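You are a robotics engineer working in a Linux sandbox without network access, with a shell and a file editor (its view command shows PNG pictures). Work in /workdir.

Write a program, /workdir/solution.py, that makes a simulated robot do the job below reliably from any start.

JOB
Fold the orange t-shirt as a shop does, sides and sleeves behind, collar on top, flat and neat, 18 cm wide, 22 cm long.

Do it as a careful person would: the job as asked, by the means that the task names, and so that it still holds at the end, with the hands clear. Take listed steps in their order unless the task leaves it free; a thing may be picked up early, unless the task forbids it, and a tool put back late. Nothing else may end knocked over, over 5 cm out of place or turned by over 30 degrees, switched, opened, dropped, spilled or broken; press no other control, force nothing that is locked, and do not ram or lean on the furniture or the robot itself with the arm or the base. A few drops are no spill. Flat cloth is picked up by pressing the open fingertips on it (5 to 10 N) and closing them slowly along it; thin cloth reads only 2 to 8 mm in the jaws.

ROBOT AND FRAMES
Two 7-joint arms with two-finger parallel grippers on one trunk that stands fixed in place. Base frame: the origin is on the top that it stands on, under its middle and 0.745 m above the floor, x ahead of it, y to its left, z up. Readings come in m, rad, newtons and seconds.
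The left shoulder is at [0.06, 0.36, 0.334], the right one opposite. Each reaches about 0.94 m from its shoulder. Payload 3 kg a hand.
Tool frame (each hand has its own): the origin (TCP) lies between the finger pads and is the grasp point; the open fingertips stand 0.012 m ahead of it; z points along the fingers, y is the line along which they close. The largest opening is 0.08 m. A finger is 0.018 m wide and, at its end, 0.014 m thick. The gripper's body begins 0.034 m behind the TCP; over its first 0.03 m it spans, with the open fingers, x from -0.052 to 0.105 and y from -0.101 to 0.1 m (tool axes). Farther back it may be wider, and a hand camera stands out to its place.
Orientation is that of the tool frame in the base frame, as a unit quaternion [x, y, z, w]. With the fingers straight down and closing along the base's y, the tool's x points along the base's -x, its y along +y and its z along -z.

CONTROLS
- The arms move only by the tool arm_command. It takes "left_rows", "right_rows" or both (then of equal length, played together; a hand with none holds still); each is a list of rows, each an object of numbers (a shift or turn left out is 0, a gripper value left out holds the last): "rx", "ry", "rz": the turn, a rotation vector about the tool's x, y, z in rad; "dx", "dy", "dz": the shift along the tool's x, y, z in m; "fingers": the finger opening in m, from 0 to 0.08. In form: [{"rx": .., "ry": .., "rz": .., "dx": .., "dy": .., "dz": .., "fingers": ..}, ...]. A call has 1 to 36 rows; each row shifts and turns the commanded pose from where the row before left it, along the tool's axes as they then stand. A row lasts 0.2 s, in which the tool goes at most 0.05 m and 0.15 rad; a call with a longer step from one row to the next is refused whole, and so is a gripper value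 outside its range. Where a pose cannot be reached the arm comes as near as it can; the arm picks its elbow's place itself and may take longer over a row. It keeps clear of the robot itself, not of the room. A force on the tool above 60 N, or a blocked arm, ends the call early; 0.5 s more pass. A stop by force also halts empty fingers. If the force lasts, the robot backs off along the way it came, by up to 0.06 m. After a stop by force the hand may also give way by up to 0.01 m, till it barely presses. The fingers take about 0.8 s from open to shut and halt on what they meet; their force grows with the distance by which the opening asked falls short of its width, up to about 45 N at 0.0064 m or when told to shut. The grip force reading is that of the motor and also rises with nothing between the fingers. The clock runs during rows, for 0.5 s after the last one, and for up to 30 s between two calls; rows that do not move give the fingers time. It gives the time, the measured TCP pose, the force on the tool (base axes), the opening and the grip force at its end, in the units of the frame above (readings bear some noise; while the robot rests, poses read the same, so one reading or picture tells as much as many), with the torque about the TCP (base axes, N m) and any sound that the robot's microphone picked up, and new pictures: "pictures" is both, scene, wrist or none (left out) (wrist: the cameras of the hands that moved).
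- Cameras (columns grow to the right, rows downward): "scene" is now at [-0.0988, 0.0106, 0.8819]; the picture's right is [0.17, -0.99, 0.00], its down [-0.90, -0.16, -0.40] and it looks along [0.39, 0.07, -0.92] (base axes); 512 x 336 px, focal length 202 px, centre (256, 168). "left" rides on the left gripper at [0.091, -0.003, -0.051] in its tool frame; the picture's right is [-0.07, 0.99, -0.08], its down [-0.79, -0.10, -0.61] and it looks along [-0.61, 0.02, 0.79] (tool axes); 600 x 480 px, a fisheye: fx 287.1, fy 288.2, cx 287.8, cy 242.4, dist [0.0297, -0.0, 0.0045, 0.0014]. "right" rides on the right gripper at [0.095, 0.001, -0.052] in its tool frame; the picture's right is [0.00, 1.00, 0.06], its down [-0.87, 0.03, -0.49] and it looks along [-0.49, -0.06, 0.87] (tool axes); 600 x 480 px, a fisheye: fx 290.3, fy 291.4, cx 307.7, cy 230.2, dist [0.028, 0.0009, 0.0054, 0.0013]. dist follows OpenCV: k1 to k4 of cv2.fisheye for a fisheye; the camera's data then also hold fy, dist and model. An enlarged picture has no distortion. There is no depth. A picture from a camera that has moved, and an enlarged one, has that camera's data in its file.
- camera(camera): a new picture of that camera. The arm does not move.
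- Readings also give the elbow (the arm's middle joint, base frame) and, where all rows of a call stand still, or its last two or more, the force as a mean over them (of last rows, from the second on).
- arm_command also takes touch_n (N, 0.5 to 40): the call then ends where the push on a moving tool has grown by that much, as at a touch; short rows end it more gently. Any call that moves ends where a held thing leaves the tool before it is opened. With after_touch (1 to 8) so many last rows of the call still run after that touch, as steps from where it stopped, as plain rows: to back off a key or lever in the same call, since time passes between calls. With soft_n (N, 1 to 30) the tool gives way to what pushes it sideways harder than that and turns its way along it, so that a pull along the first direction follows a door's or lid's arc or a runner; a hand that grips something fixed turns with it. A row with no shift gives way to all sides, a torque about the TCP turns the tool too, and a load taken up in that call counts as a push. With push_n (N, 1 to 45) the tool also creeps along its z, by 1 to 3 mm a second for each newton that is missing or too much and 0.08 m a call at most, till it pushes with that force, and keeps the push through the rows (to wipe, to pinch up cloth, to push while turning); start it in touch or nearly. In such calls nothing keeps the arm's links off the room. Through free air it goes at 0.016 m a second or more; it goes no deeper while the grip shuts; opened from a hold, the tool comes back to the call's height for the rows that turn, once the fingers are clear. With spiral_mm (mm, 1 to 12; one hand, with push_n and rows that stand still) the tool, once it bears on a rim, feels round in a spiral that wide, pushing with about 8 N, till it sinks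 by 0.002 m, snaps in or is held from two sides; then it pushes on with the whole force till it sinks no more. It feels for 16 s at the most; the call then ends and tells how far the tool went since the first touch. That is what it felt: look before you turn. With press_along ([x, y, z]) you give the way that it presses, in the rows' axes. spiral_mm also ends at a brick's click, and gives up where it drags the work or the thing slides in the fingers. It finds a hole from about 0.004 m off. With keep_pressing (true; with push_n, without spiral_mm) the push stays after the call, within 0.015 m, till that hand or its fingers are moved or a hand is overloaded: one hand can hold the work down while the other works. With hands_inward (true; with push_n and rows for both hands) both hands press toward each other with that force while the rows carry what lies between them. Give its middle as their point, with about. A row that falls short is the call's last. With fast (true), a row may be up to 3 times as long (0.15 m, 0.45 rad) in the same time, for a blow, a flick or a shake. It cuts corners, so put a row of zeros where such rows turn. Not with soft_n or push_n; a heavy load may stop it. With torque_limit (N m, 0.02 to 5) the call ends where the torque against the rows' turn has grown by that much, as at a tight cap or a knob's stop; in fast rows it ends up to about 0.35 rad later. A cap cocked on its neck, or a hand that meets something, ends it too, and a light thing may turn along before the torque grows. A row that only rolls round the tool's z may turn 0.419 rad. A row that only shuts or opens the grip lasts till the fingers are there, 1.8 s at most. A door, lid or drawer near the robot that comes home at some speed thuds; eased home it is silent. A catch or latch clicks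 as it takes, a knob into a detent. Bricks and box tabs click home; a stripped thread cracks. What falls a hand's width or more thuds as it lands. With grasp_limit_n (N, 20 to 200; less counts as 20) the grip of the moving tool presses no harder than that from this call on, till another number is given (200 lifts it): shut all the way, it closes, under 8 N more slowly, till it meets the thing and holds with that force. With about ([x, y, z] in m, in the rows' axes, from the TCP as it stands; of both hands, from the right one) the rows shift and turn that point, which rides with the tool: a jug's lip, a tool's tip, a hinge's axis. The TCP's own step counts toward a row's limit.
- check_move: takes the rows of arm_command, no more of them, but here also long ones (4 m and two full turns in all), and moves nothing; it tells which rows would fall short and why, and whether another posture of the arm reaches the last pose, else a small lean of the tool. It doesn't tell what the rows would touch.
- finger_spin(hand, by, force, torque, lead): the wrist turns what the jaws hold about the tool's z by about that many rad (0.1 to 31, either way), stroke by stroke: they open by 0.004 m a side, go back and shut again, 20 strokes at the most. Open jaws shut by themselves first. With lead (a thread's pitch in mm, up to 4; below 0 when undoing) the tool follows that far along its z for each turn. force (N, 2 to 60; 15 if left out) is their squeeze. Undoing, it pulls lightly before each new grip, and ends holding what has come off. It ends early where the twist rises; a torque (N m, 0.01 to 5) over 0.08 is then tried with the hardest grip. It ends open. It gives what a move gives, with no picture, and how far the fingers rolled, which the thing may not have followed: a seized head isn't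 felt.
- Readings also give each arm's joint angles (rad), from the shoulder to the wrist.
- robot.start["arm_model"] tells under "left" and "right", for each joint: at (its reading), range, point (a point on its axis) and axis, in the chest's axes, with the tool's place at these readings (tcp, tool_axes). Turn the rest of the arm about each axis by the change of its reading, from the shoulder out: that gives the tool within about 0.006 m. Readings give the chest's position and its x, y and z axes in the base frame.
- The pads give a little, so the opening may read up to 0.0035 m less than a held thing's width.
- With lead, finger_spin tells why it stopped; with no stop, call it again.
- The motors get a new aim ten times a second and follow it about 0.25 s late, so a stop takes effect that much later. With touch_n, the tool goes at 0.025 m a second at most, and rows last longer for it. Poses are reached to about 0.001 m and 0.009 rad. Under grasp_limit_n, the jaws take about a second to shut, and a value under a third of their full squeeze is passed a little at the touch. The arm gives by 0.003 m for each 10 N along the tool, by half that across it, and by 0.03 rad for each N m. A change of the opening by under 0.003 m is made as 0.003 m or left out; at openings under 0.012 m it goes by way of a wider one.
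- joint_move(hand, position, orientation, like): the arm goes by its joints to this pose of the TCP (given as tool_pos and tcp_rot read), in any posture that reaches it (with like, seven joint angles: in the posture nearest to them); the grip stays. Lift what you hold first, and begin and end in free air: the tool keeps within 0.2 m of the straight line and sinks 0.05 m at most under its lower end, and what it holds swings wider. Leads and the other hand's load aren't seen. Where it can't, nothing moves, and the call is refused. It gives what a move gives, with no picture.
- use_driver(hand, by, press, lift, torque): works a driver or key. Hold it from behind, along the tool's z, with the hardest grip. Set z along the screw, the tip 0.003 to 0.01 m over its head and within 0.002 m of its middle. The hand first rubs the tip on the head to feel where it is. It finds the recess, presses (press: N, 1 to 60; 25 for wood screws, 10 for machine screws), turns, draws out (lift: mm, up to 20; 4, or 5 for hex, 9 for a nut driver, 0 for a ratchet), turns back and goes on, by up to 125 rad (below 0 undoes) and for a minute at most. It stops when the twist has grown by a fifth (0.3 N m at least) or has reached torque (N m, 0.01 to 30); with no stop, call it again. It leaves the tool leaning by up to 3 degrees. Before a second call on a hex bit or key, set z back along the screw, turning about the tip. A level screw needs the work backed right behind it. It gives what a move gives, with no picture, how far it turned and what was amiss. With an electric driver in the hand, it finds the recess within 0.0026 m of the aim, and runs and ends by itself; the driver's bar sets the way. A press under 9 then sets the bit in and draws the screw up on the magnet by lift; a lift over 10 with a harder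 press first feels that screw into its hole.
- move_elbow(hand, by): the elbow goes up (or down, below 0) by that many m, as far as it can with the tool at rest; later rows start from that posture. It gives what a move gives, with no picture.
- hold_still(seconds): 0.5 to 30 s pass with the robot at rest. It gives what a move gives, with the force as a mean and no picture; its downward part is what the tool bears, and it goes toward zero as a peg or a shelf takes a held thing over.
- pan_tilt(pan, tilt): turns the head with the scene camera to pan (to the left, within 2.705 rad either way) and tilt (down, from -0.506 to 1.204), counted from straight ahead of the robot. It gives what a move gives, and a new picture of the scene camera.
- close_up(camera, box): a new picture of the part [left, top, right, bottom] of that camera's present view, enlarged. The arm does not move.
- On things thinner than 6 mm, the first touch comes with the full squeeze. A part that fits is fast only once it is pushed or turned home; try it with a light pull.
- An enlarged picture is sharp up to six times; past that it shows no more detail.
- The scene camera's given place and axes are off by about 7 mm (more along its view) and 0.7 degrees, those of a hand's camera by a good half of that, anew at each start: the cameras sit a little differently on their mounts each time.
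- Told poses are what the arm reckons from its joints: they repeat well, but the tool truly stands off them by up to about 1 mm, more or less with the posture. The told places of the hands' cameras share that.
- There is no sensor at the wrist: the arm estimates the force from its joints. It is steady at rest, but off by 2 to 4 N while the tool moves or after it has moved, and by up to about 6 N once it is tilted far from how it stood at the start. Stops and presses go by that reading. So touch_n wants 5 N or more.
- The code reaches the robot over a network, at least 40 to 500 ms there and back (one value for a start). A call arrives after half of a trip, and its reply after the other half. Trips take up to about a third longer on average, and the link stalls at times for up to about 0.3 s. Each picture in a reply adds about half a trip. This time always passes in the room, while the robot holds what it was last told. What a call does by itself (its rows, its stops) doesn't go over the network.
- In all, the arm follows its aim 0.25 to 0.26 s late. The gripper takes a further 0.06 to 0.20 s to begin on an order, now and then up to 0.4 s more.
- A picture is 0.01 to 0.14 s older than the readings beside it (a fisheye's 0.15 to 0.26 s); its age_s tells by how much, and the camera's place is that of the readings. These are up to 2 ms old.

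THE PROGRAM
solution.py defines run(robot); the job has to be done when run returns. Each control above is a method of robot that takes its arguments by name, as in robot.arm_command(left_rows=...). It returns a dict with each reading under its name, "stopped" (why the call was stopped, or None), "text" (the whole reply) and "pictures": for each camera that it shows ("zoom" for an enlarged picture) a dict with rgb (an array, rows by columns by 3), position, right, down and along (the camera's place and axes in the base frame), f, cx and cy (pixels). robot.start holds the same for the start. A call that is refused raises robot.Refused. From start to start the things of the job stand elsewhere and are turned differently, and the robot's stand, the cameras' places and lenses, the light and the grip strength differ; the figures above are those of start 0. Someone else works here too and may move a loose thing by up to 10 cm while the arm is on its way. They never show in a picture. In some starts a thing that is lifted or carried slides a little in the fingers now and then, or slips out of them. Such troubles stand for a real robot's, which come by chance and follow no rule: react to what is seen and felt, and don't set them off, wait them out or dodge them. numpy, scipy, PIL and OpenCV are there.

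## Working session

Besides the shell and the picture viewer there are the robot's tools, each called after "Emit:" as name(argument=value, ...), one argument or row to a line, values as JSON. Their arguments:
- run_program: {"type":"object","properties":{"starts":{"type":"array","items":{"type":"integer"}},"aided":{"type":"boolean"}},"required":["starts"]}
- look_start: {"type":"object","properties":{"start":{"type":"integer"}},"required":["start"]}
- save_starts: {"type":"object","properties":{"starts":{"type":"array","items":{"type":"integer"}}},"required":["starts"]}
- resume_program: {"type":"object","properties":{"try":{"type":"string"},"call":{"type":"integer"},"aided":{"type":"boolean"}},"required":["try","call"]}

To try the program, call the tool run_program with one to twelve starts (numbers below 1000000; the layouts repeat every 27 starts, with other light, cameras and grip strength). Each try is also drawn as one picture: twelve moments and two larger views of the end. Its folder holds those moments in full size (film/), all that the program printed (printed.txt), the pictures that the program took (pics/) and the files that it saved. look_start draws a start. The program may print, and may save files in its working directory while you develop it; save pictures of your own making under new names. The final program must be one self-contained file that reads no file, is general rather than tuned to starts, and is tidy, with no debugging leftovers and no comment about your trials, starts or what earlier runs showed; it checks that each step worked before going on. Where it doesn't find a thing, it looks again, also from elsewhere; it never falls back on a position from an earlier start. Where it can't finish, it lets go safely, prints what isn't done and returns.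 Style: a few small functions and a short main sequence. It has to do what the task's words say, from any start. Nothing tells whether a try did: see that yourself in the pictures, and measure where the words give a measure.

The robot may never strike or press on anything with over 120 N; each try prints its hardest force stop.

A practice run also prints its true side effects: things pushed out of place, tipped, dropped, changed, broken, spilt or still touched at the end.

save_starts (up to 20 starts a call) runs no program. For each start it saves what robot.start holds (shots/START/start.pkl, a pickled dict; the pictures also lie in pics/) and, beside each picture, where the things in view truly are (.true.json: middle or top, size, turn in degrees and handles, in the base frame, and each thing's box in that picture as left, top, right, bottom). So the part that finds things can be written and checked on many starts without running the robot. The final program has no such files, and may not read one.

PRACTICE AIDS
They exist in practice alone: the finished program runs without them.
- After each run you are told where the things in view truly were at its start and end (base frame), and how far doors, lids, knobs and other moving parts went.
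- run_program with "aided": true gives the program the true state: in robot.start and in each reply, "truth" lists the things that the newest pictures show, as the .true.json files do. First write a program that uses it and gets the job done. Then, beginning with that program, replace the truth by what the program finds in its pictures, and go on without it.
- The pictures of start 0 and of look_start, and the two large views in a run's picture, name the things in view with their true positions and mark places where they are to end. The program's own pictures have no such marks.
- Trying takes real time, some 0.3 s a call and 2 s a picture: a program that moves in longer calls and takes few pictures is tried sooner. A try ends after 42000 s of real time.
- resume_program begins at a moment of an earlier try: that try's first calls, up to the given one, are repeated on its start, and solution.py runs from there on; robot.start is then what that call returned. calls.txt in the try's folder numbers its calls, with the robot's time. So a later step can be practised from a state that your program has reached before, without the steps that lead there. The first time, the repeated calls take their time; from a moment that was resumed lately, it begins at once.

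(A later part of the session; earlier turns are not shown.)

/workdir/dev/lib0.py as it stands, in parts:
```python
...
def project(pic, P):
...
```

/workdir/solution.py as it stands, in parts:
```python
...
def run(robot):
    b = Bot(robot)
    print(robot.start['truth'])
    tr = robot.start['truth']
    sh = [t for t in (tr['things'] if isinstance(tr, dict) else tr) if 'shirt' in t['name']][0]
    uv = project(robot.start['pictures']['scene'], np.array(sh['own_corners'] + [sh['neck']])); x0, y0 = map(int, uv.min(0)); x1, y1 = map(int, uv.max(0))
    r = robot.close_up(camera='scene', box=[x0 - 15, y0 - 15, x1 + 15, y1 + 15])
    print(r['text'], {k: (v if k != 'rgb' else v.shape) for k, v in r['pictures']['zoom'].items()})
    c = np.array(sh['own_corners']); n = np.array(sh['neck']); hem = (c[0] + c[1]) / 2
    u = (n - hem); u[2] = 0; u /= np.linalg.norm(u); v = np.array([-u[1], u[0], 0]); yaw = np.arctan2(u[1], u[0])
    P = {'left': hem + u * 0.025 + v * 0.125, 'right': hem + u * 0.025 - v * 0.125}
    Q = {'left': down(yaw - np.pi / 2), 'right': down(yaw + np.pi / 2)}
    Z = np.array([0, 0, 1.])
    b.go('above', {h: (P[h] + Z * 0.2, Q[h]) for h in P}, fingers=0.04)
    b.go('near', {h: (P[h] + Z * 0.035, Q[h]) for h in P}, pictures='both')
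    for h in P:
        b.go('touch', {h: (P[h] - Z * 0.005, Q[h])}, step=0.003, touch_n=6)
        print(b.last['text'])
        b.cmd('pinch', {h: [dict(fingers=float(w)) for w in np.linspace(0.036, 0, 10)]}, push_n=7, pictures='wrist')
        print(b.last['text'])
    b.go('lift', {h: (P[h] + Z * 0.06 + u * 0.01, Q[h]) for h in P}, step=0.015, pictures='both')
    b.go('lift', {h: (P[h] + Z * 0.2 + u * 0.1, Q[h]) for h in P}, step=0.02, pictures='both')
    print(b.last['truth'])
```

```bash
cd /workdir; ls -R runs/005_start11; cat runs/005_start11/calls.txt; cut -c1-400 runs/005_start11/printed.txt | head -90
```

```text
runs/005_start11:
calls.txt
film
film.png
pics
printed.txt
solution.py

runs/005_start11/film:
00_0s.png
01_5s.png
02_5s.png
03_11s.png
04_18s.png
05_18s.png
06_28s.png
07_28s.png
08_29s.png
09_32s.png
10_32s.png
11_32s.png

runs/005_start11/pics:
000_left.json
000_left.png
000_right.json
000_right.png
000_scene.json
000_scene.png
001_zoom.json
001_zoom.png
003_left.json
003_left.png
003_right.json
003_right.png
003_scene.json
003_scene.png
006_left.json
006_left.png
011_right.json
011_right.png
013_left.json
013_left.png
013_right.json
013_right.png
013_scene.json
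013_scene.png
014_left.json
014_left.png
014_right.json
014_right.png
014_scene.json
014_scene.png
1 0.1 s close_up
2 3.7 s arm_command
3 4.5 s arm_command
4 6.2 s arm_command
5 7.7 s arm_command
6 10.5 s arm_command
7 18.5 s arm_command
8 23.1 s arm_command
9 28.1 s arm_command
10 29.0 s arm_command
11 32.1 s arm_command
[{'name': 'orange t-shirt', 'centre': [0.447, 0.099, 0.0], 'corners': [[0.54, 0.359, 0.001], [0.202, 0.246, 0.0], [0.229, -0.086, 0.0], [0.581, -0.144, 0.001]], 'top_z': 0.006, 'own_corners': [[0.202, 0.246, 0.0], [0.229, -0.086, 0.0], [0.581, -0.144, 0.001], [0.54, 0.359, 0.001]], 'lies_open': 1.0, 'neck': [0.649, 0.115, 0.0]}, {'name': 'waybill printer', 'centre': [0.412, -0.294, 0.053], 'size':
3.23 times; it has an f, cx and cy of its own {'position': array([-0.0913,  0.0031,  0.8877]), 'right': array([ 0.0459, -0.9989,  0.    ]), 'down': array([-0.8778, -0.0403, -0.4773]), 'along': array([ 0.4768,  0.0219, -0.8787]), 'f': 640.2, 'cx': 301.2, 'cy': 180.9, 'age_s': 0.124, 'rgb': (336, 512, 3)}
above          t=3.7 real=2 stop=None
     left [0.2628, 0.2283, 0.2061] [0.621, 0.784, 0.003, -0.001] F [2.2, 1.5, 2.4] w 0.04 0.3
     right [0.2725, -0.0437, 0.2062] [-0.686, 0.728, -0.001, 0.001] F [-0.3, -1.8, -0.2] w 0.04 0.0
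near           t=4.5 real=4 stop=None
     left [0.2631, 0.2262, 0.202] [0.62, 0.785, -0.001, -0.004] F [0.9, 1.5, 2.4] w 0.04 0.0
     right [0.2675, -0.0432, 0.1725] [-0.697, 0.717, 0.0, 0.001] F [-0.2, -1.2, 0.6] w 0.04 0.1
touch          t=6.2 real=5 stop=None
     left [0.2628, 0.2244, 0.1945] [0.623, 0.782, -0.001, -0.004] F [0.0, 1.0, 2.0] w 0.04 0.1
     right [0.2676, -0.0433, 0.1726] [-0.697, 0.717, 0.0, 0.001] F [-0.2, -1.2, 0.6] w 0.04 0.0
touch          t=7.7 real=6 stop=None
     left [0.2631, 0.2222, 0.1856] [0.627, 0.779, -0.001, -0.005] F [0.1, -0.3, 2.6] w 0.04 0.0
     right [0.2676, -0.0433, 0.1726] [-0.697, 0.717, 0.0, 0.001] F [-0.3, -1.2, 0.4] w 0.04 0.0
time: 7.7
left_tool_pos: [0.2631, 0.2222, 0.1856]
left_tcp_rot: [0.627, 0.779, -0.001, -0.005]
left_force: [0.1, -0.3, 2.6]
left_torque: [0.07, 0.02, -0.01]
left_gripper_width: 0.04
left_finger_force: 0.0
left_joint angles: [-0.391, -1.717, 1.316, 3.039, 1.325, 1.751, -1.644]
left_elbow: [-0.201, 0.1661, 0.3079]
left hand out of reach, approached as far as the arm can: row 4 (row 4: joint 2, 4 at its end (1 is at the shoulder); short by 0.004 m and 0.0 rad)
right_tool_pos: [0.2676, -0.0433, 0.1726]
right_tcp_rot: [-0.697, 0.717, 0.0, 0.001]
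right_force: [-0.3, -1.2, 0.4]
right_torque: [0.11, -0.27, 0.02]
right_gripper_width: 0.04
right_finger_force: 0.0
right_joint angles: [0.798, -0.211, 0.209, 2.786, 0.079, 0.564, -0.607]
right_elbow: [0.0569, -0.339, 0.6601]
left joints allow a turn about the tool's z of: [1.92, -3.665]
chest position: [0.0001, -0.0, 0.3338]
chest axes: [[1.0, 0.0, 0.0], [0.0, 1.0, 0.0], [0.0, 0.0, 1.0]]
head pan, tilt: [0.045, 1.073]
pinch          t=10.5 real=8 stop=None
     left [0.2641, 0.2218, 0.1788] [0.626, 0.779, -0.001, -0.01] F [-0.1, -0.5, 1.6] w 0.0 34.5
     right [0.2676, -0.0433, 0.1726] [-0.697, 0.717, 0.0, 0.001] F [-0.2, -1.3, 0.5] w 0.04 0.2
time: 10.5
left_tool_pos: [0.2641, 0.2218, 0.1788]
left_tcp_rot: [0.626, 0.779, -0.001, -0.01]
left_force: [-0.1, -0.5, 1.6]
left_mean force: [-0.16, -0.51, 1.61]
left_torque: [0.1, 0.03, -0.03]
left_gripper_width: 0.0
left_finger_force: 34.5
left_joint angles: [-0.393, -1.703, 1.346, 3.035, 1.346, 1.738, -1.644]
left_elbow: [-0.2009, 0.165, 0.3112]
left hand out of reach, approached as far as the arm can: row 10 (row 10: joint 2, 4 at its end (1 is at the shoulder); short by 0.0 m and 0.0 rad)
right_tool_pos: [0.2676, -0.0433, 0.1726]
right_tcp_rot: [-0.697, 0.717, 0.0, 0.001]
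right_force: [-0.2, -1.3, 0.5]
right_mean force: [-0.26, -1.29, 0.5]
right_torque: [0.12, -0.27, 0.02]
right_gripper_width: 0.04
right_finger_force: 0.2
right_joint angles: [0.798, -0.211, 0.209, 2.786, 0.08, 0.564, -0.607]
right_elbow: [0.0569, -0.339, 0.6601]
left joints allow a turn about the tool's z of: [1.92, -3.665]
chest position: [0.0001, -0.0, 0.3338]
chest axes: [[1.0, 0.0, 0.0], [0.0, 1.0, 0.0], [0.0, 0.0, 1.0]]
head pan, tilt: [0.045, 1.073]
touch          t=18.5 real=12 stop=None
     left [0.2642, 0.2218, 0.1788] [0.626, 0.779, -0.001, -0.01] F [0.1, -0.1, 1.0] w 0.0 34.3
     right [0.2574, -0.0433, 0.0647] [0.717, -0.697, 0.001, 0.001] F [0.2, -1.3, 0.0] w 0.04 0.0
touch          t=23.1 real=19 stop=stopped in row 20 (right hand): the force on the tool changed by as much as was asked; the commanded pose now lies on the row's line, as far along as the tool got
     left [0.2642, 0.2218, 0.1788] [0.626, 0.779, -0.001, -0.01] F [0.1, -0.1, 1.1] w 0.0 34.7
     right [0.2524, -0.0429, 0.013] [0.729, -0.685, 0.001, 0.001] F [0.1, -0.6, 1.8] w 0.04 0.0
time: 23.1
left_tool_pos: [0.2642, 0.2218, 0.1788]
left_tcp_rot: [0.626, 0.779, -0.001, -0.01]
left_force: [0.1, -0.1, 1.1]
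left_torque: [0.03, 0.02, -0.15]
left_gripper_width: 0.0
left_finger_force: 34.7
left_joint angles: [-0.398, -1.723, 1.351, 3.033, 1.353, 1.759, -1.649]
left_elbow: [-0.1991, 0.1641, 0.304]
right_tool_pos: [0.2524, -0.0429, 0.013]
right_tcp_rot: [0.729, -0.685, 0.001, 0.001]
right_force: [0.1, -0.6, 1.8]
right_torque: [0.1, -0.09, 0.11]
right_gripper_width: 0.04
right_finger_force: 0.0
right_joint angles: [0.927, 0.36, 0.031, 2.742, -0.29, 0.044, -0.389]
right_elbow: [0.171, -0.2081, 0.6012]
right joints allow a turn about the tool's z of: [3.491, -4.014]
chest position: [0.0001, -0.0, 0.3338]
chest axes: [[1.0, 0.0, 0.0], [0.0, 1.0, 0.0], [0.0, 0.0, 1.0]]
head pan, tilt: [0.045, 1.073]
```

View /workdir/runs/005_start11/film.png

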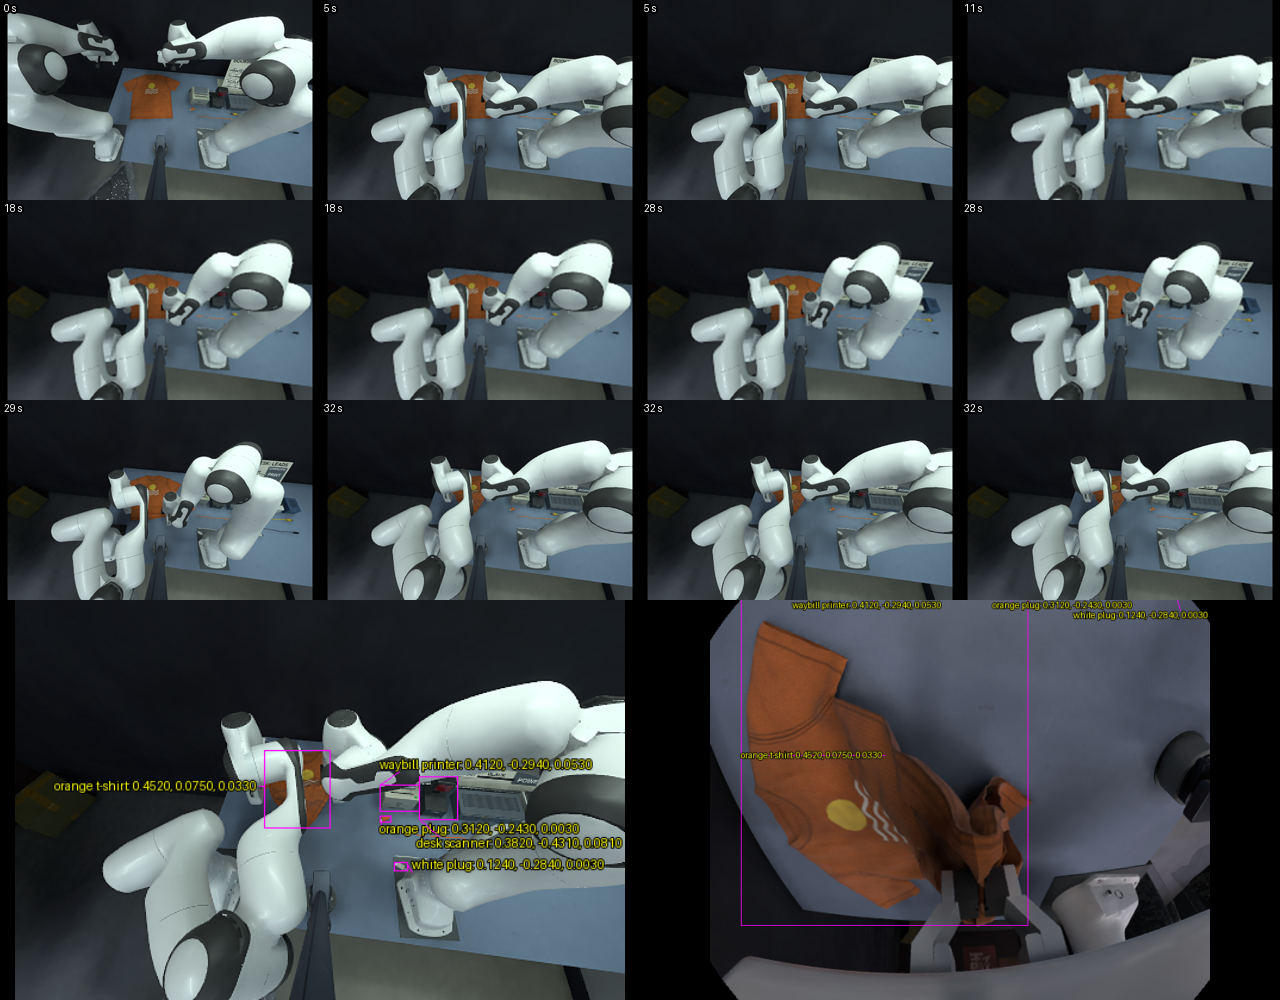

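```bash
cd /workdir && cat > dev/mont.py <<'EOF'
import sys, numpy as np, cv2
from PIL import Image
out, cols, W = sys.argv[1], int(sys.argv[2]), int(sys.argv[3])
ims=[]
for f in sys.argv[4:]:
    im=Image.open(f).convert('RGB'); im=np.array(im.resize((W,int(im.height*W/im.width)),Image.LANCZOS))
    cv2.putText(im,'/'.join(f.split('/')[-3:])[-48:],(4,14),0,0.45,(255,255,0),1); ims.append(im)
rows=[]
for i in range(0,len(ims),cols):
    r=ims[i:i+cols]; H=max(a.shape[0] for a in r)
    r=[np.pad(a,((0,H-a.shape[0]),(0,0),(0,0))) for a in r]+[np.zeros((H,W,3),np.uint8)]*(cols-len(r))
    rows.append(np.hstack(r))
Image.fromarray(np.vstack(rows)).save(out)
EOF
R=runs/005_start11/pics; python3 dev/mont.py dev/m.png 2 800 $R/001_zoom.png $R/011_right.png $R/014_left.png $R/014_right.png
```

```text
(no output)
```

View /workdir/dev/m.png

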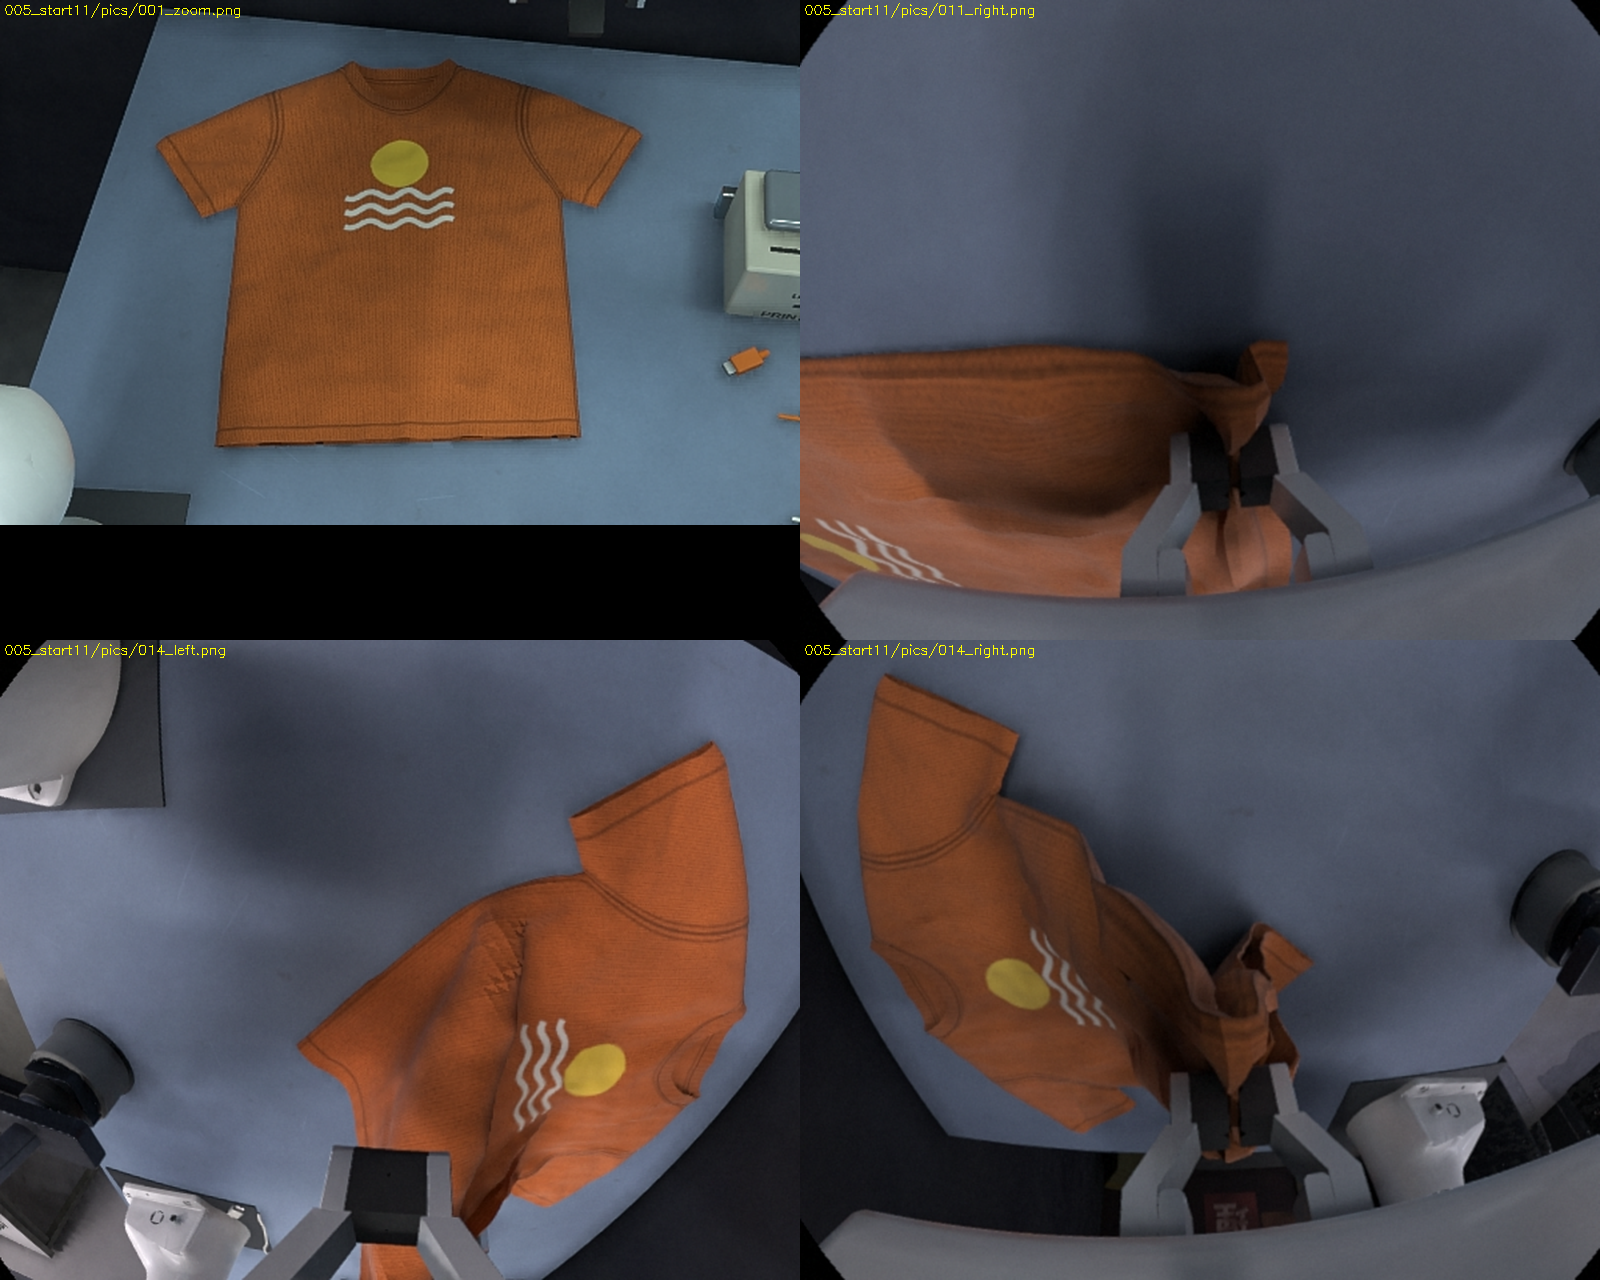

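```bash
cd /workdir && cat > dev/top.py <<'EOF'
import sys, json, pickle, numpy as np, cv2
from PIL import Image
sys.path.insert(0,'/workdir/dev')
from lib0 import project
def load(f):
    p=json.load(open(f[:-4]+'.json')); p={k:(np.array(v) if isinstance(v,list) else v) for k,v in p.items()}
    p['rgb']=np.array(Image.open(f).convert('RGB')); return p
def top(pic,z,xr=(-0.2,0.85),yr=(-0.5,0.65),res=0.002,grid=0.1):
    xs=np.arange(xr[1],xr[0],-res); ys=np.arange(yr[1],yr[0],-res)
    X,Y=np.meshgrid(xs,ys,indexing='ij')
    uv=project(pic,np.stack([X.ravel(),Y.ravel(),np.full(X.size,z)],1)).reshape(*X.shape,2).astype(np.float32)
    im=cv2.remap(pic['rgb'],uv[...,0],uv[...,1],cv2.INTER_CUBIC)
    if grid:
        for x in np.arange(np.ceil(xr[0]/grid)*grid,xr[1],grid):
            for y in np.arange(np.ceil(yr[0]/grid)*grid,yr[1],grid):
                cv2.drawMarker(im,(int(round((yr[1]-y)/res)),int(round((xr[1]-x)/res))),(0,255,0) if abs(x)>1e-6 and abs(y)>1e-6 else (255,0,255),cv2.MARKER_CROSS,5)
    return im
if __name__=='__main__':
    ims=[]
    for s in map(int,sys.argv[1:]):
        d=pickle.load(open(f'shots/{s}/start.pkl','rb'))
        im=top(d['pictures']['scene'],-0.004,res=0.0025); cv2.putText(im,str(s),(5,25),0,0.8,(255,255,0),2); ims.append(im)
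    Image.fromarray(np.vstack([np.hstack(ims[i:i+4]) for i in range(0,len(ims),4)])).save('dev/m.png')
EOF
python3 dev/top.py 0 2 1 26 10 8 6 18 24 12 15 21
python3 - <<'EOF'
import sys; sys.path.insert(0,'/workdir/dev')
from top import *
p=load('/workdir/runs/005_start11/pics/001_zoom.png')
c=np.array([[0.202, 0.246, 0.0], [0.229, -0.086, 0.0]]); n=np.array([0.649, 0.115, 0.0]); h=c.mean(0); u=(n-h)/np.linalg.norm(n-h); v=np.array([-u[1],u[0],0])
a=np.arange(0.5,-0.05,-0.0005); b=np.arange(0.3,-0.3,-0.0005); A,B=np.meshgrid(a,b,indexing='ij')
uv=project(p,(h+A[...,None]*u+B[...,None]*v+[0,0,0.001]).reshape(-1,3)).reshape(*A.shape,2).astype(np.float32)
im=cv2.remap(p['rgb'],uv[...,0],uv[...,1],cv2.INTER_CUBIC)
m=(im[...,0].astype(int)-im[...,2]>15).astype(np.uint8)
cs=max(cv2.findContours(m,cv2.RETR_EXTERNAL,cv2.CHAIN_APPROX_NONE)[0],key=cv2.contourArea)
for q in cv2.approxPolyDP(cs,4,True)[:,0]: print('%.4f %.4f'%(a[q[1]],b[q[0]]))
print(cv2.contourArea(cs)*0.0005**2)
EOF
```

```text
0.3535 0.2685
0.3470 0.2670
0.2605 0.2130
0.2575 0.2075
0.2690 0.1780
0.2670 0.1745
0.0060 0.1730
0.0025 -0.0780
0.0040 -0.1645
0.2645 -0.1675
0.2670 -0.1710
0.2555 -0.2010
0.2575 -0.2055
0.3450 -0.2615
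0.3500 -0.2615
0.3585 -0.2540
0.4045 -0.1780
0.4525 -0.0630
0.4620 -0.0545
0.4530 -0.0360
0.4500 -0.0100
0.4515 0.0335
0.4630 0.0575
0.4480 0.0795
0.4145 0.1650
0.3670 0.2550
0.166587875
```

View /workdir/dev/m.png

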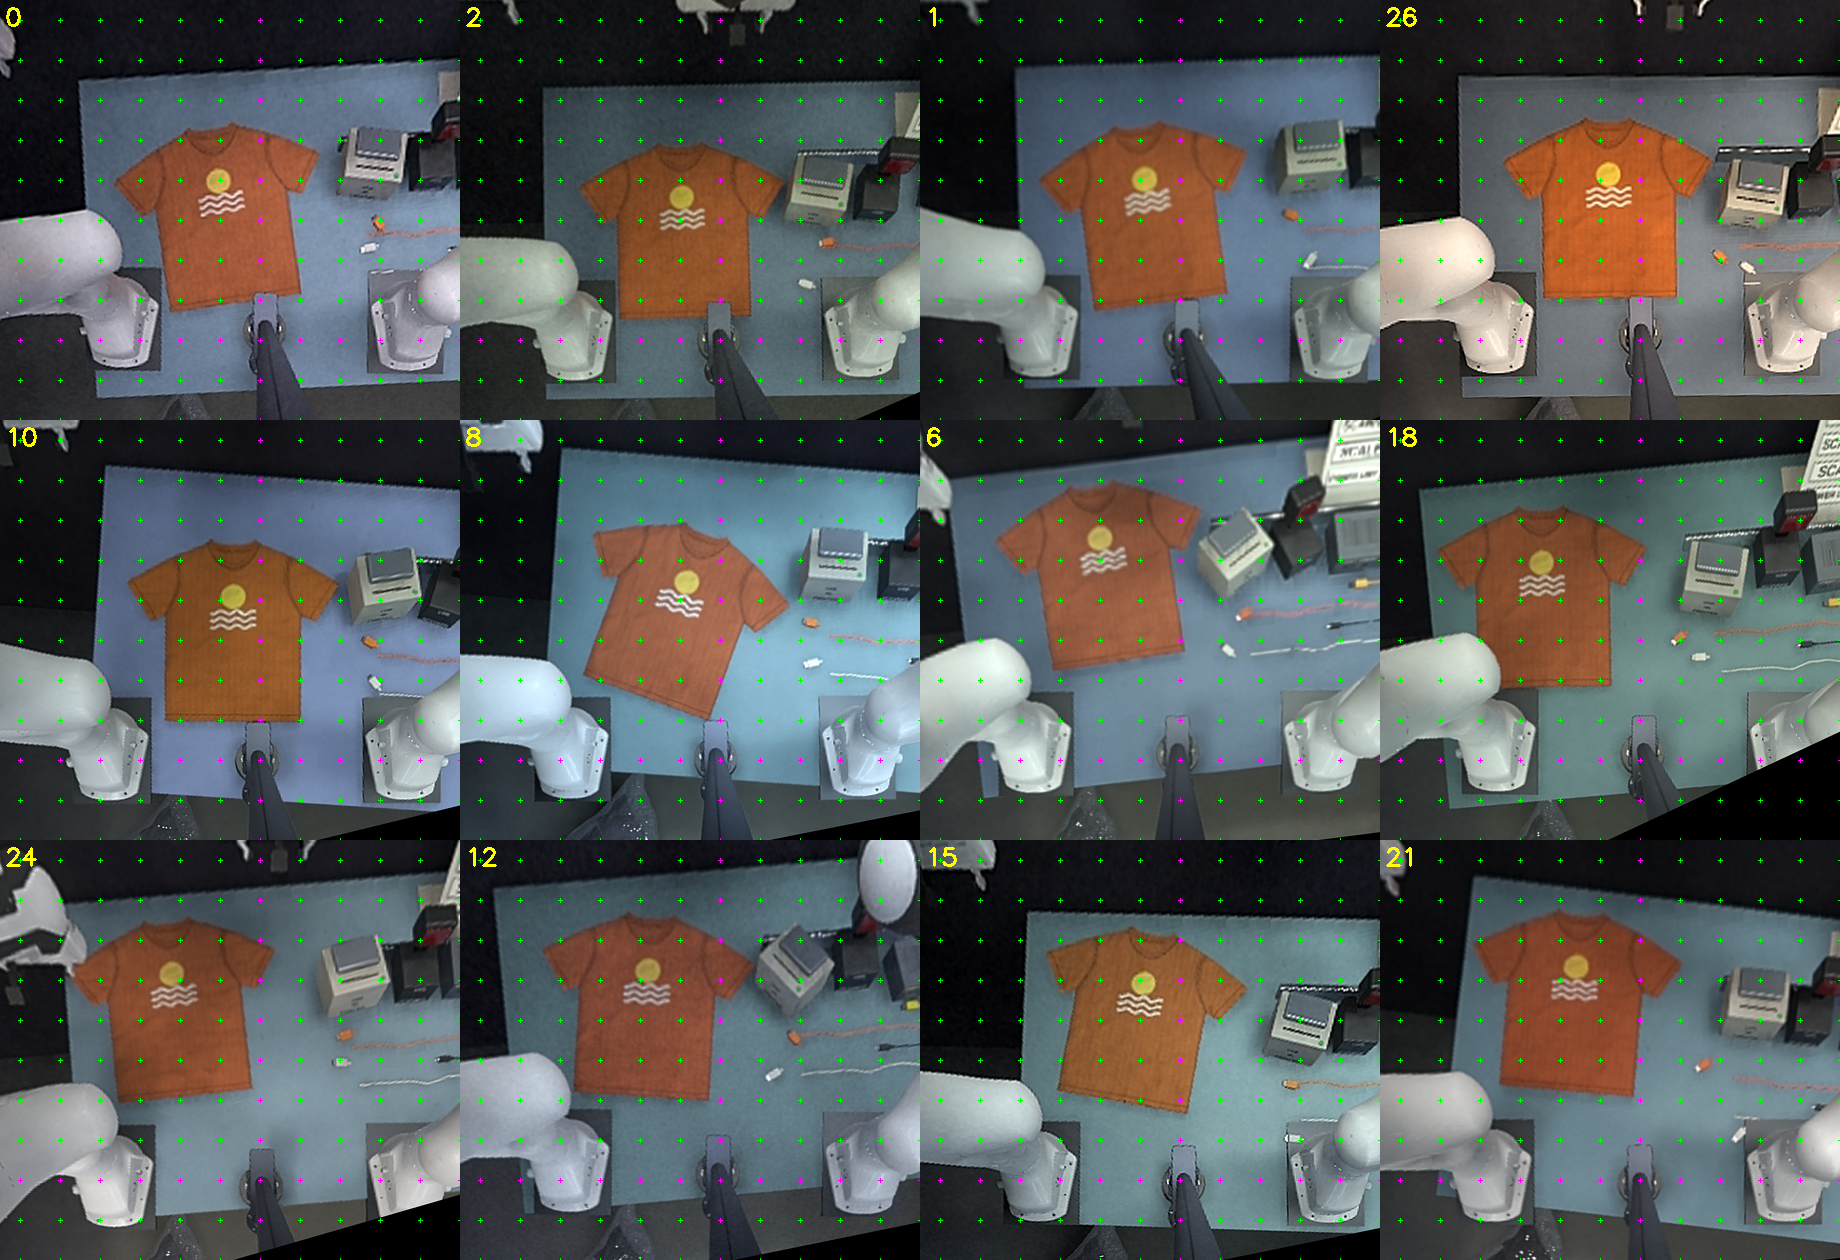

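```bash
cd /workdir && cat > dev/lib.py <<'EOF'
import time
import numpy as np, cv2
from scipy.spatial.transform import Rotation as Rot

UP = np.array([0, 0, 1.0])
HANDS = ('left', 'right')

def heading(a):
    return np.array([np.cos(a), np.sin(a), 0.0])

def down(yaw=0.0, lean=(0, 0, 0)):
    return Rot.from_rotvec(np.cross(UP, lean)) * Rot.from_euler('z', yaw) * Rot.from_quat([0, 1, 0, 0])

class Frame:
    def __init__(s, o, a):
        s.o = np.array(o, float); s.a = a; s.u = heading(a); s.v = heading(a + np.pi / 2)
    def at(s, a, b, z=0.0):
        return s.o + a * s.u + b * s.v + z * UP
    def of(s, p):
        d = np.asarray(p) - s.o
        return np.stack([d @ s.u, d @ s.v, d @ UP], -1)

def P(p, yaw, lean=(0, 0, 0)):
    return np.array([*p, yaw, lean[0], lean[1]], float)

def unpack(q):
    return q[:3], down(q[3], (q[4], q[5], 0))

class Bot:
    def __init__(s, robot):
        s.r = robot; s.last = robot.start; s.t0 = time.time(); s.n = 0
        s.aim = {h: s.meas(h) for h in HANDS}
    def meas(s, h):
        return np.array(s.last[h + '_tool_pos']), Rot.from_quat(s.last[h + '_tcp_rot'])
    def pose(s, h):
        p, R = s.aim[h]
        up = -R.apply(UP); n = np.hypot(up[0], up[1])
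        lean = np.array([up[0], up[1], 0]) * (np.arctan2(n, up[2]) / max(n, 1e-9))
        x = -(Rot.from_rotvec(np.cross(UP, lean)).inv() * R).apply([1, 0, 0])
        mid = -1.2 if h == 'left' else 1.6
        return P(p, (np.arctan2(x[1], x[0]) - mid + np.pi) % (2 * np.pi) - np.pi + mid, lean)
    def log(s, tag):
        l = s.last
        print('#%d %-10s t=%.1f real=%.0f %s' % (s.n, tag, l['time'], time.time() - s.t0, (l['stopped'] or '')[:70]), ' | '.join('%s %s Fz%.1f w%.4f' % (h[0], np.round(l[h + '_tool_pos'], 3), l[h + '_force'][2], l[h + '_gripper_width']) for h in HANDS))
        for line in l['text'].split('\n'):
            if not line.startswith(('time', 'left_', 'right_', 'chest', 'head', 'pictures')) and 'joints allow' not in line and 'stopped' not in line: print('     !', line[:250])
    def cmd(s, tag, rows, **kw):
        s.last = s.r.arm_command(**{h + '_rows': r for h, r in rows.items()}, **kw); s.n += 1
        for h, rs in rows.items():
            p, R = s.aim[h]
            for r in rs:
                p = p + R.apply([r.get(k, 0) for k in ('dx', 'dy', 'dz')]); R = R * Rot.from_rotvec([r.get(k, 0) for k in ('rx', 'ry', 'rz')])
            mp, mR = s.meas(h)
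            if np.linalg.norm(mp - p) > 0.003 or 'push_n' in kw or s.last['stopped']: p = mp
            if (mR.inv() * R).magnitude() > 0.025: R = mR
            s.aim[h] = p, R
        s.log(tag); return s.last
    def go(s, tag, ways, step=0.045, fingers=None, ease=False, **kw):
        ways = {h: np.vstack([s.pose(h), np.atleast_2d(w)]) for h, w in ways.items()}
        cost = np.max([np.maximum(np.linalg.norm(np.diff(w[:, :3], axis=0), axis=1) / step, (np.abs(np.diff(w[:, 3])) + np.linalg.norm(np.diff(w[:, 4:], axis=0), axis=1)) / 0.14) for w in ways.values()], 0) + 1e-6
        T = np.r_[0, np.cumsum(cost)]
        n = int(np.ceil(T[-1])); sp = np.ones(n)
        if ease: sp = np.convolve(sp, np.ones(4) / 4)
        ts = np.cumsum(sp) / n * T[-1]
        rows = {}
        for h, w in ways.items():
            p, R = s.aim[h]; rows[h] = []
            for t in ts:
                q, Q = unpack(np.array([np.interp(t, T, c) for c in w.T]))
                row = dict(zip(('dx', 'dy', 'dz', 'rx', 'ry', 'rz'), map(float, [*R.inv().apply(q - p), *(R.inv() * Q).as_rotvec()])))
                if fingers is not None: row['fingers'] = fingers[h] if isinstance(fingers, dict) else fingers
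                rows[h].append(row); p, R = q, Q
        pics = kw.pop('pictures', None)
        for i in range(0, len(ts), 36):
            if pics and i + 36 >= len(ts): kw['pictures'] = pics
            s.cmd(tag, {h: r[i:i + 36] for h, r in rows.items()}, **kw)
            if s.last['stopped']: break
        return s.last
    def shift(s, tag, ds, **kw):
        return s.go(tag, {h: s.pose(h) + np.r_[d, 0, 0, 0] for h, d in ds.items()}, **kw)
    def zoom(s, pts, m=8):
        pic = s.r.start['pictures'].get('scene') if s.r.start.get('pictures') else None
        if pic is None: pic = s.r.camera(camera='scene')['pictures']['scene']; s.n += 1; s.r.start['pictures'] = {'scene': pic}
        uv = project(pic, np.array(pts))
        r = s.r.close_up(camera='scene', box=[int(v) for v in [*(uv.min(0) - m), *(uv.max(0) + m)]]); s.n += 1
        print('#%d zoom' % s.n, shirt(r))
        return r
    def pinch(s, hands, w0, force=7, n=8):
        s.cmd('pinch', {h: [{}] * 3 + [dict(fingers=float(w)) for w in np.linspace(w0, 0, n + 1)[1:]] for h in hands}, push_n=force)

def shirt(r):
    return next((t for t in r.get('truth', []) if 'shirt' in t['name']), None)

def true_frame(r):
    sh = shirt(r); c = np.array(sh['own_corners']); hem = (c[0] + c[1]) / 2; d = np.array(sh['neck']) - hem
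    return Frame(hem - 0.002 * UP, np.arctan2(d[1], d[0]))

def project(pic, P):
    d = np.atleast_2d(P) - pic['position']
    x, y, z = d @ pic['right'], d @ pic['down'], d @ pic['along']
    if pic.get('model') == 'fisheye':
        r = np.hypot(x, y); th = np.arctan2(r, z); k = pic['dist']
        td = th * (1 + k[0] * th**2 + k[1] * th**4 + k[2] * th**6 + k[3] * th**8)
        return np.stack([pic['cx'] + pic['f'] * td * x / np.maximum(r, 1e-9), pic['cy'] + pic['fy'] * td * y / np.maximum(r, 1e-9)], -1)
    return np.stack([pic['cx'] + pic['f'] * x / z, pic['cy'] + pic['f'] * y / z], -1)

PARK = {'left': P([0.45, 0.52, 0.28], 0), 'right': P([0.42, -0.36, 0.36], 1.2)}
EOF
cat > dev/e1.py <<'EOF'

def run(robot):
    b = Bot(robot); F = true_frame(robot.start); z0 = F.o[2]
    G = {'left': (0.418, -0.09), 'right': (0.014, -0.09)}
    Y = {'left': 0, 'right': np.pi}
    b.go('above', {'left': P(F.at(*G['left'], 0.2) + [0, 0.15, 0], F.a), 'right': P(F.at(*G['right'], 0.2), F.a + np.pi)}, fingers=0.04, pictures='wrist')
    b.go('near', {h: [P(F.at(*G[h], z), F.a + Y[h]) for z in (0.15, 0.025)] for h in G})
    for h in G: b.shift('touch', {h: -0.02 * UP}, step=0.003, touch_n=6)
    b.pinch(HANDS, 0.04)
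    b.go('lift', {h: P(F.at(*G[h], 0.08), F.a + Y[h]) for h in G}, step=0.02, ease=True, pictures='both')
    b.go('lift', {h: P(F.at(G[h][0], 0, 0.39), F.a + Y[h]) for h in G}, step=0.03, ease=True, pictures='both')
    T = Frame([0.22, 0.06, z0], 0.35)
    b.go('carry', {h: P(T.at(G[h][0], -0.29, 0.38), T.a + Y[h]) for h in G}, step=0.025, ease=True, pictures='both')
    print(shirt(b.last))
    b.go('lay', {h: P(T.at(G[h][0], -0.03, 0.17), T.a + Y[h], 0.3 * T.v) for h in G}, step=0.025, ease=True, pictures='both')
    b.go('lay', {h: [P(T.at(G[h][0], 0.05, 0.08), T.a + Y[h], 0.6 * T.v), P(T.at(G[h][0], 0.09, 0.035), T.a + Y[h], 0.6 * T.v)] for h in G}, step=0.02, ease=True, pictures='both')
    b.cmd('open', {h: [dict(fingers=0.025), {}] for h in G})
    b.shift('off', {h: 0.04 * T.v + 0.05 * UP for h in G}, step=0.02, pictures='wrist')
    b.shift('up', {h: 0.2 * UP for h in G})
    b.go('park', PARK, pictures='scene')
    b.zoom([T.at(a, c) for a in (0, 0.45) for c in (-0.26, 0.12)])
EOF
cat dev/lib.py dev/e1.py > solution.py
```

```text
(no output)
```

Emit:
run_program(
  starts=[11],
  aided=true,
)

```text
start 11: the program ran to its end; ended at 52 s after 15 calls; force stops 1, the hardest at 65 N; side effects: none; picture: runs/006_start11/film.png
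truly, at the start (base frame, m): orange t-shirt middle [0.447, 0.099, 0.0], its own corners (two of the hem, then the upper outer ends) [[0.202, 0.246, 0.0], [0.229, -0.086, 0.0], [0.581, -0.144, 0.001], [0.54, 0.359, 0.001]], the middle of its top edge [0.649, 0.115, 0.0], 100% lying open; waybill printer middle [0.412, -0.294, 0.053], turned -94.0 degrees; orange plug middle [0.312, -0.243, 0.003], turned 26.0 degrees; desk scanner middle [0.382, -0.431, 0.081], turned -96.0 degrees
truly, at the end (base frame, m): orange t-shirt middle [0.433, 0.146, 0.005], its own corners (two of the hem, then the upper outer ends) [[0.242, 0.001, -0.001], [0.214, 0.092, 0.006], [0.564, 0.141, 0.01], [0.555, 0.061, -0.001]], the middle of its top edge [0.605, 0.239, 0.0], 57% lying open; desk scanner middle [0.382, -0.431, 0.081], turned -96.0 degrees; waybill printer middle [0.412, -0.294, 0.053], turned -94.0 degrees; orange plug middle [0.312, -0.243, 0.003], turned 26.0 degrees; booking computer middle [0.371, -0.64, 0.03], turned -93.0 degrees; black plug middle [0.196, -0.488, 0.004], turned -4.0 degrees
237 -0.009  0.024] Fz-0.5 w0.0400
#4 touch      t=11.6 real=28 stopped in row 7 (right hand): the force on the tool changed by as muc l [0.639 0.024 0.013] Fz2.5 w0.0400 | r [ 0.237 -0.008  0.013] Fz0.7 w0.0400
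#5 pinch      t=25.5 real=135  l [0.639 0.024 0.012] Fz6.9 w0.0038 | r [ 0.237 -0.009  0.013] Fz6.7 w0.0038
#6 lift       t=27.5 real=153  l [0.639 0.024 0.074] Fz0.2 w0.0038 | r [ 0.237 -0.01   0.075] Fz-2.1 w0.0037
#7 lift       t=31.2 real=180  l [0.632 0.113 0.389] Fz1.2 w0.0038 | r [0.229 0.082 0.388] Fz-1.3 w0.0037
#8 carry      t=33.6 real=196 stopped in row 8 (left hand): the force on the tool passed its limit a l [0.657 0.053 0.383] Fz1.1 w0.0037 | r [ 0.268 -0.025  0.384] Fz-1.6 w0.0037
     ! stops so far: 1, the hardest at 65 N
{'name': 'orange t-shirt', 'centre': [0.476, 0.016, 0.254], 'corners': [[0.683, 0.061, 0.236], [0.253, -0.02, 0.361], [0.25, -0.047, 0.133], [0.683, 0.061, 0.236]], 'top_z': 0.383, 'own_corners': [[0.247, -0.035, 0.135], [0.257, -0.051, 0.319], [0.604, 0.015, 0.225], [0.582, 0.04, 0.038]], 'lies_open': 0.15, 'neck': [0.667, 0.058, 0.29]}
#9 lay        t=37.1 real=219  l [0.622 0.177 0.17 ] Fz2.3 w0.0036 | r [0.243 0.037 0.167] Fz-0.2 w0.0037
     ! stops so far: 1, the hardest at 65 N
#10 lay        t=41.0 real=255  l [0.58  0.291 0.036] Fz-1.2 w0.0036 | r [0.202 0.15  0.032] Fz-0.8 w0.0037
     ! stops so far: 1, the hardest at 65 N
#11 open       t=42.7 real=266  l [0.58  0.291 0.036] Fz-1.1 w0.0246 | r [0.202 0.15  0.033] Fz-0.6 w0.0247
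     ! stops so far: 1, the hardest at 65 N
#12 off        t=43.5 real=272  l [0.576 0.3   0.049] Fz-1.5 w0.0246 | r [0.201 0.154 0.038] Fz-1.9 w0.0247
     ! right hand out of reach, approached as far as the arm can: row 1 (row 1: the arm would meet the robot's body; short by 0.01 m and 0.0 rad)
     ! stops so far: 1, the hardest at 65 N
#13 up         t=46.4 real=277  l [0.578 0.298 0.25 ] Fz-0.7 w0.0246 | r [0.201 0.154 0.237] Fz-1.2 w0.0247
     ! stops so far: 1, the hardest at 65 N
#14 park       t=51.2 real=280  l [0.452 0.519 0.283] Fz2.0 w0.0246 | r [ 0.42 -0.36  0.36] Fz-0.9 w0.0247
     ! stops so far: 1, the hardest at 65 N
#15 zoom {'name': 'orange t-shirt', 'centre': [0.433, 0.146, 0.005], 'corners': [[0.569, 0.308, 0.01], [0.187, 0.162, 0.003], [0.25, -0.021, -0.001], [0.591, 0.084, 0.003]], 'top_z': 0.024, 'own_corners': [[0.242, 0.001, -0.001], [0.214, 0.092, 0.006], [0.564, 0.141, 0.01], [0.555, 0.061, -0.001]], 'lies_open': 0.57, 'neck': [0.605, 0.239, 0.0]}
```

```bash
cd /workdir; R=runs/006_start11/pics; ls $R/*.png | tr '\n' ' '; head -5 runs/006_start11/printed.txt; python3 dev/mont.py dev/m.png 4 480 $(ls $R/*.png | grep -v 000_ | grep -v scene) 
```

```text
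runs/006_start11/pics/000_left.png runs/006_start11/pics/000_right.png runs/006_start11/pics/000_scene.png runs/006_start11/pics/001_left.png runs/006_start11/pics/001_right.png runs/006_start11/pics/009_left.png runs/006_start11/pics/009_right.png runs/006_start11/pics/009_scene.png runs/006_start11/pics/010_left.png runs/006_start11/pics/010_right.png runs/006_start11/pics/010_scene.png runs/006_start11/pics/011_left.png runs/006_start11/pics/011_right.png runs/006_start11/pics/011_scene.png runs/006_start11/pics/012_left.png runs/006_start11/pics/012_right.png runs/006_start11/pics/012_scene.png runs/006_start11/pics/013_left.png runs/006_start11/pics/013_right.png runs/006_start11/pics/013_scene.png runs/006_start11/pics/015_left.png runs/006_start11/pics/015_right.png runs/006_start11/pics/018_scene.png runs/006_start11/pics/019_zoom.png #1 above      t=5.4 real=4  l [0.639 0.174 0.198] Fz1.4 w0.0400 | r [ 0.237 -0.009  0.199] Fz-0.3 w0.0400
#2 near       t=7.6 real=6  l [0.639 0.024 0.024] Fz3.3 w0.0400 | r [ 0.237 -0.009  0.024] Fz-0.1 w0.0400
#3 touch      t=9.7 real=15 stopped in row 7 (left hand): the force on the tool changed by as much l [0.64  0.023 0.013] Fz3.9 w0.0400 | r [ 0.237 -0.009  0.024] Fz-0.5 w0.0400
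#4 touch      t=11.6 real=28 stopped in row 7 (right hand): the force on the tool changed by as muc l [0.639 0.024 0.013] Fz2.5 w0.0400 | r [ 0.237 -0.008  0.013] Fz0.7 w0.0400
#5 pinch      t=25.5 real=135  l [0.639 0.024 0.012] Fz6.9 w0.0038 | r [ 0.237 -0.009  0.013] Fz6.7 w0.0038
```

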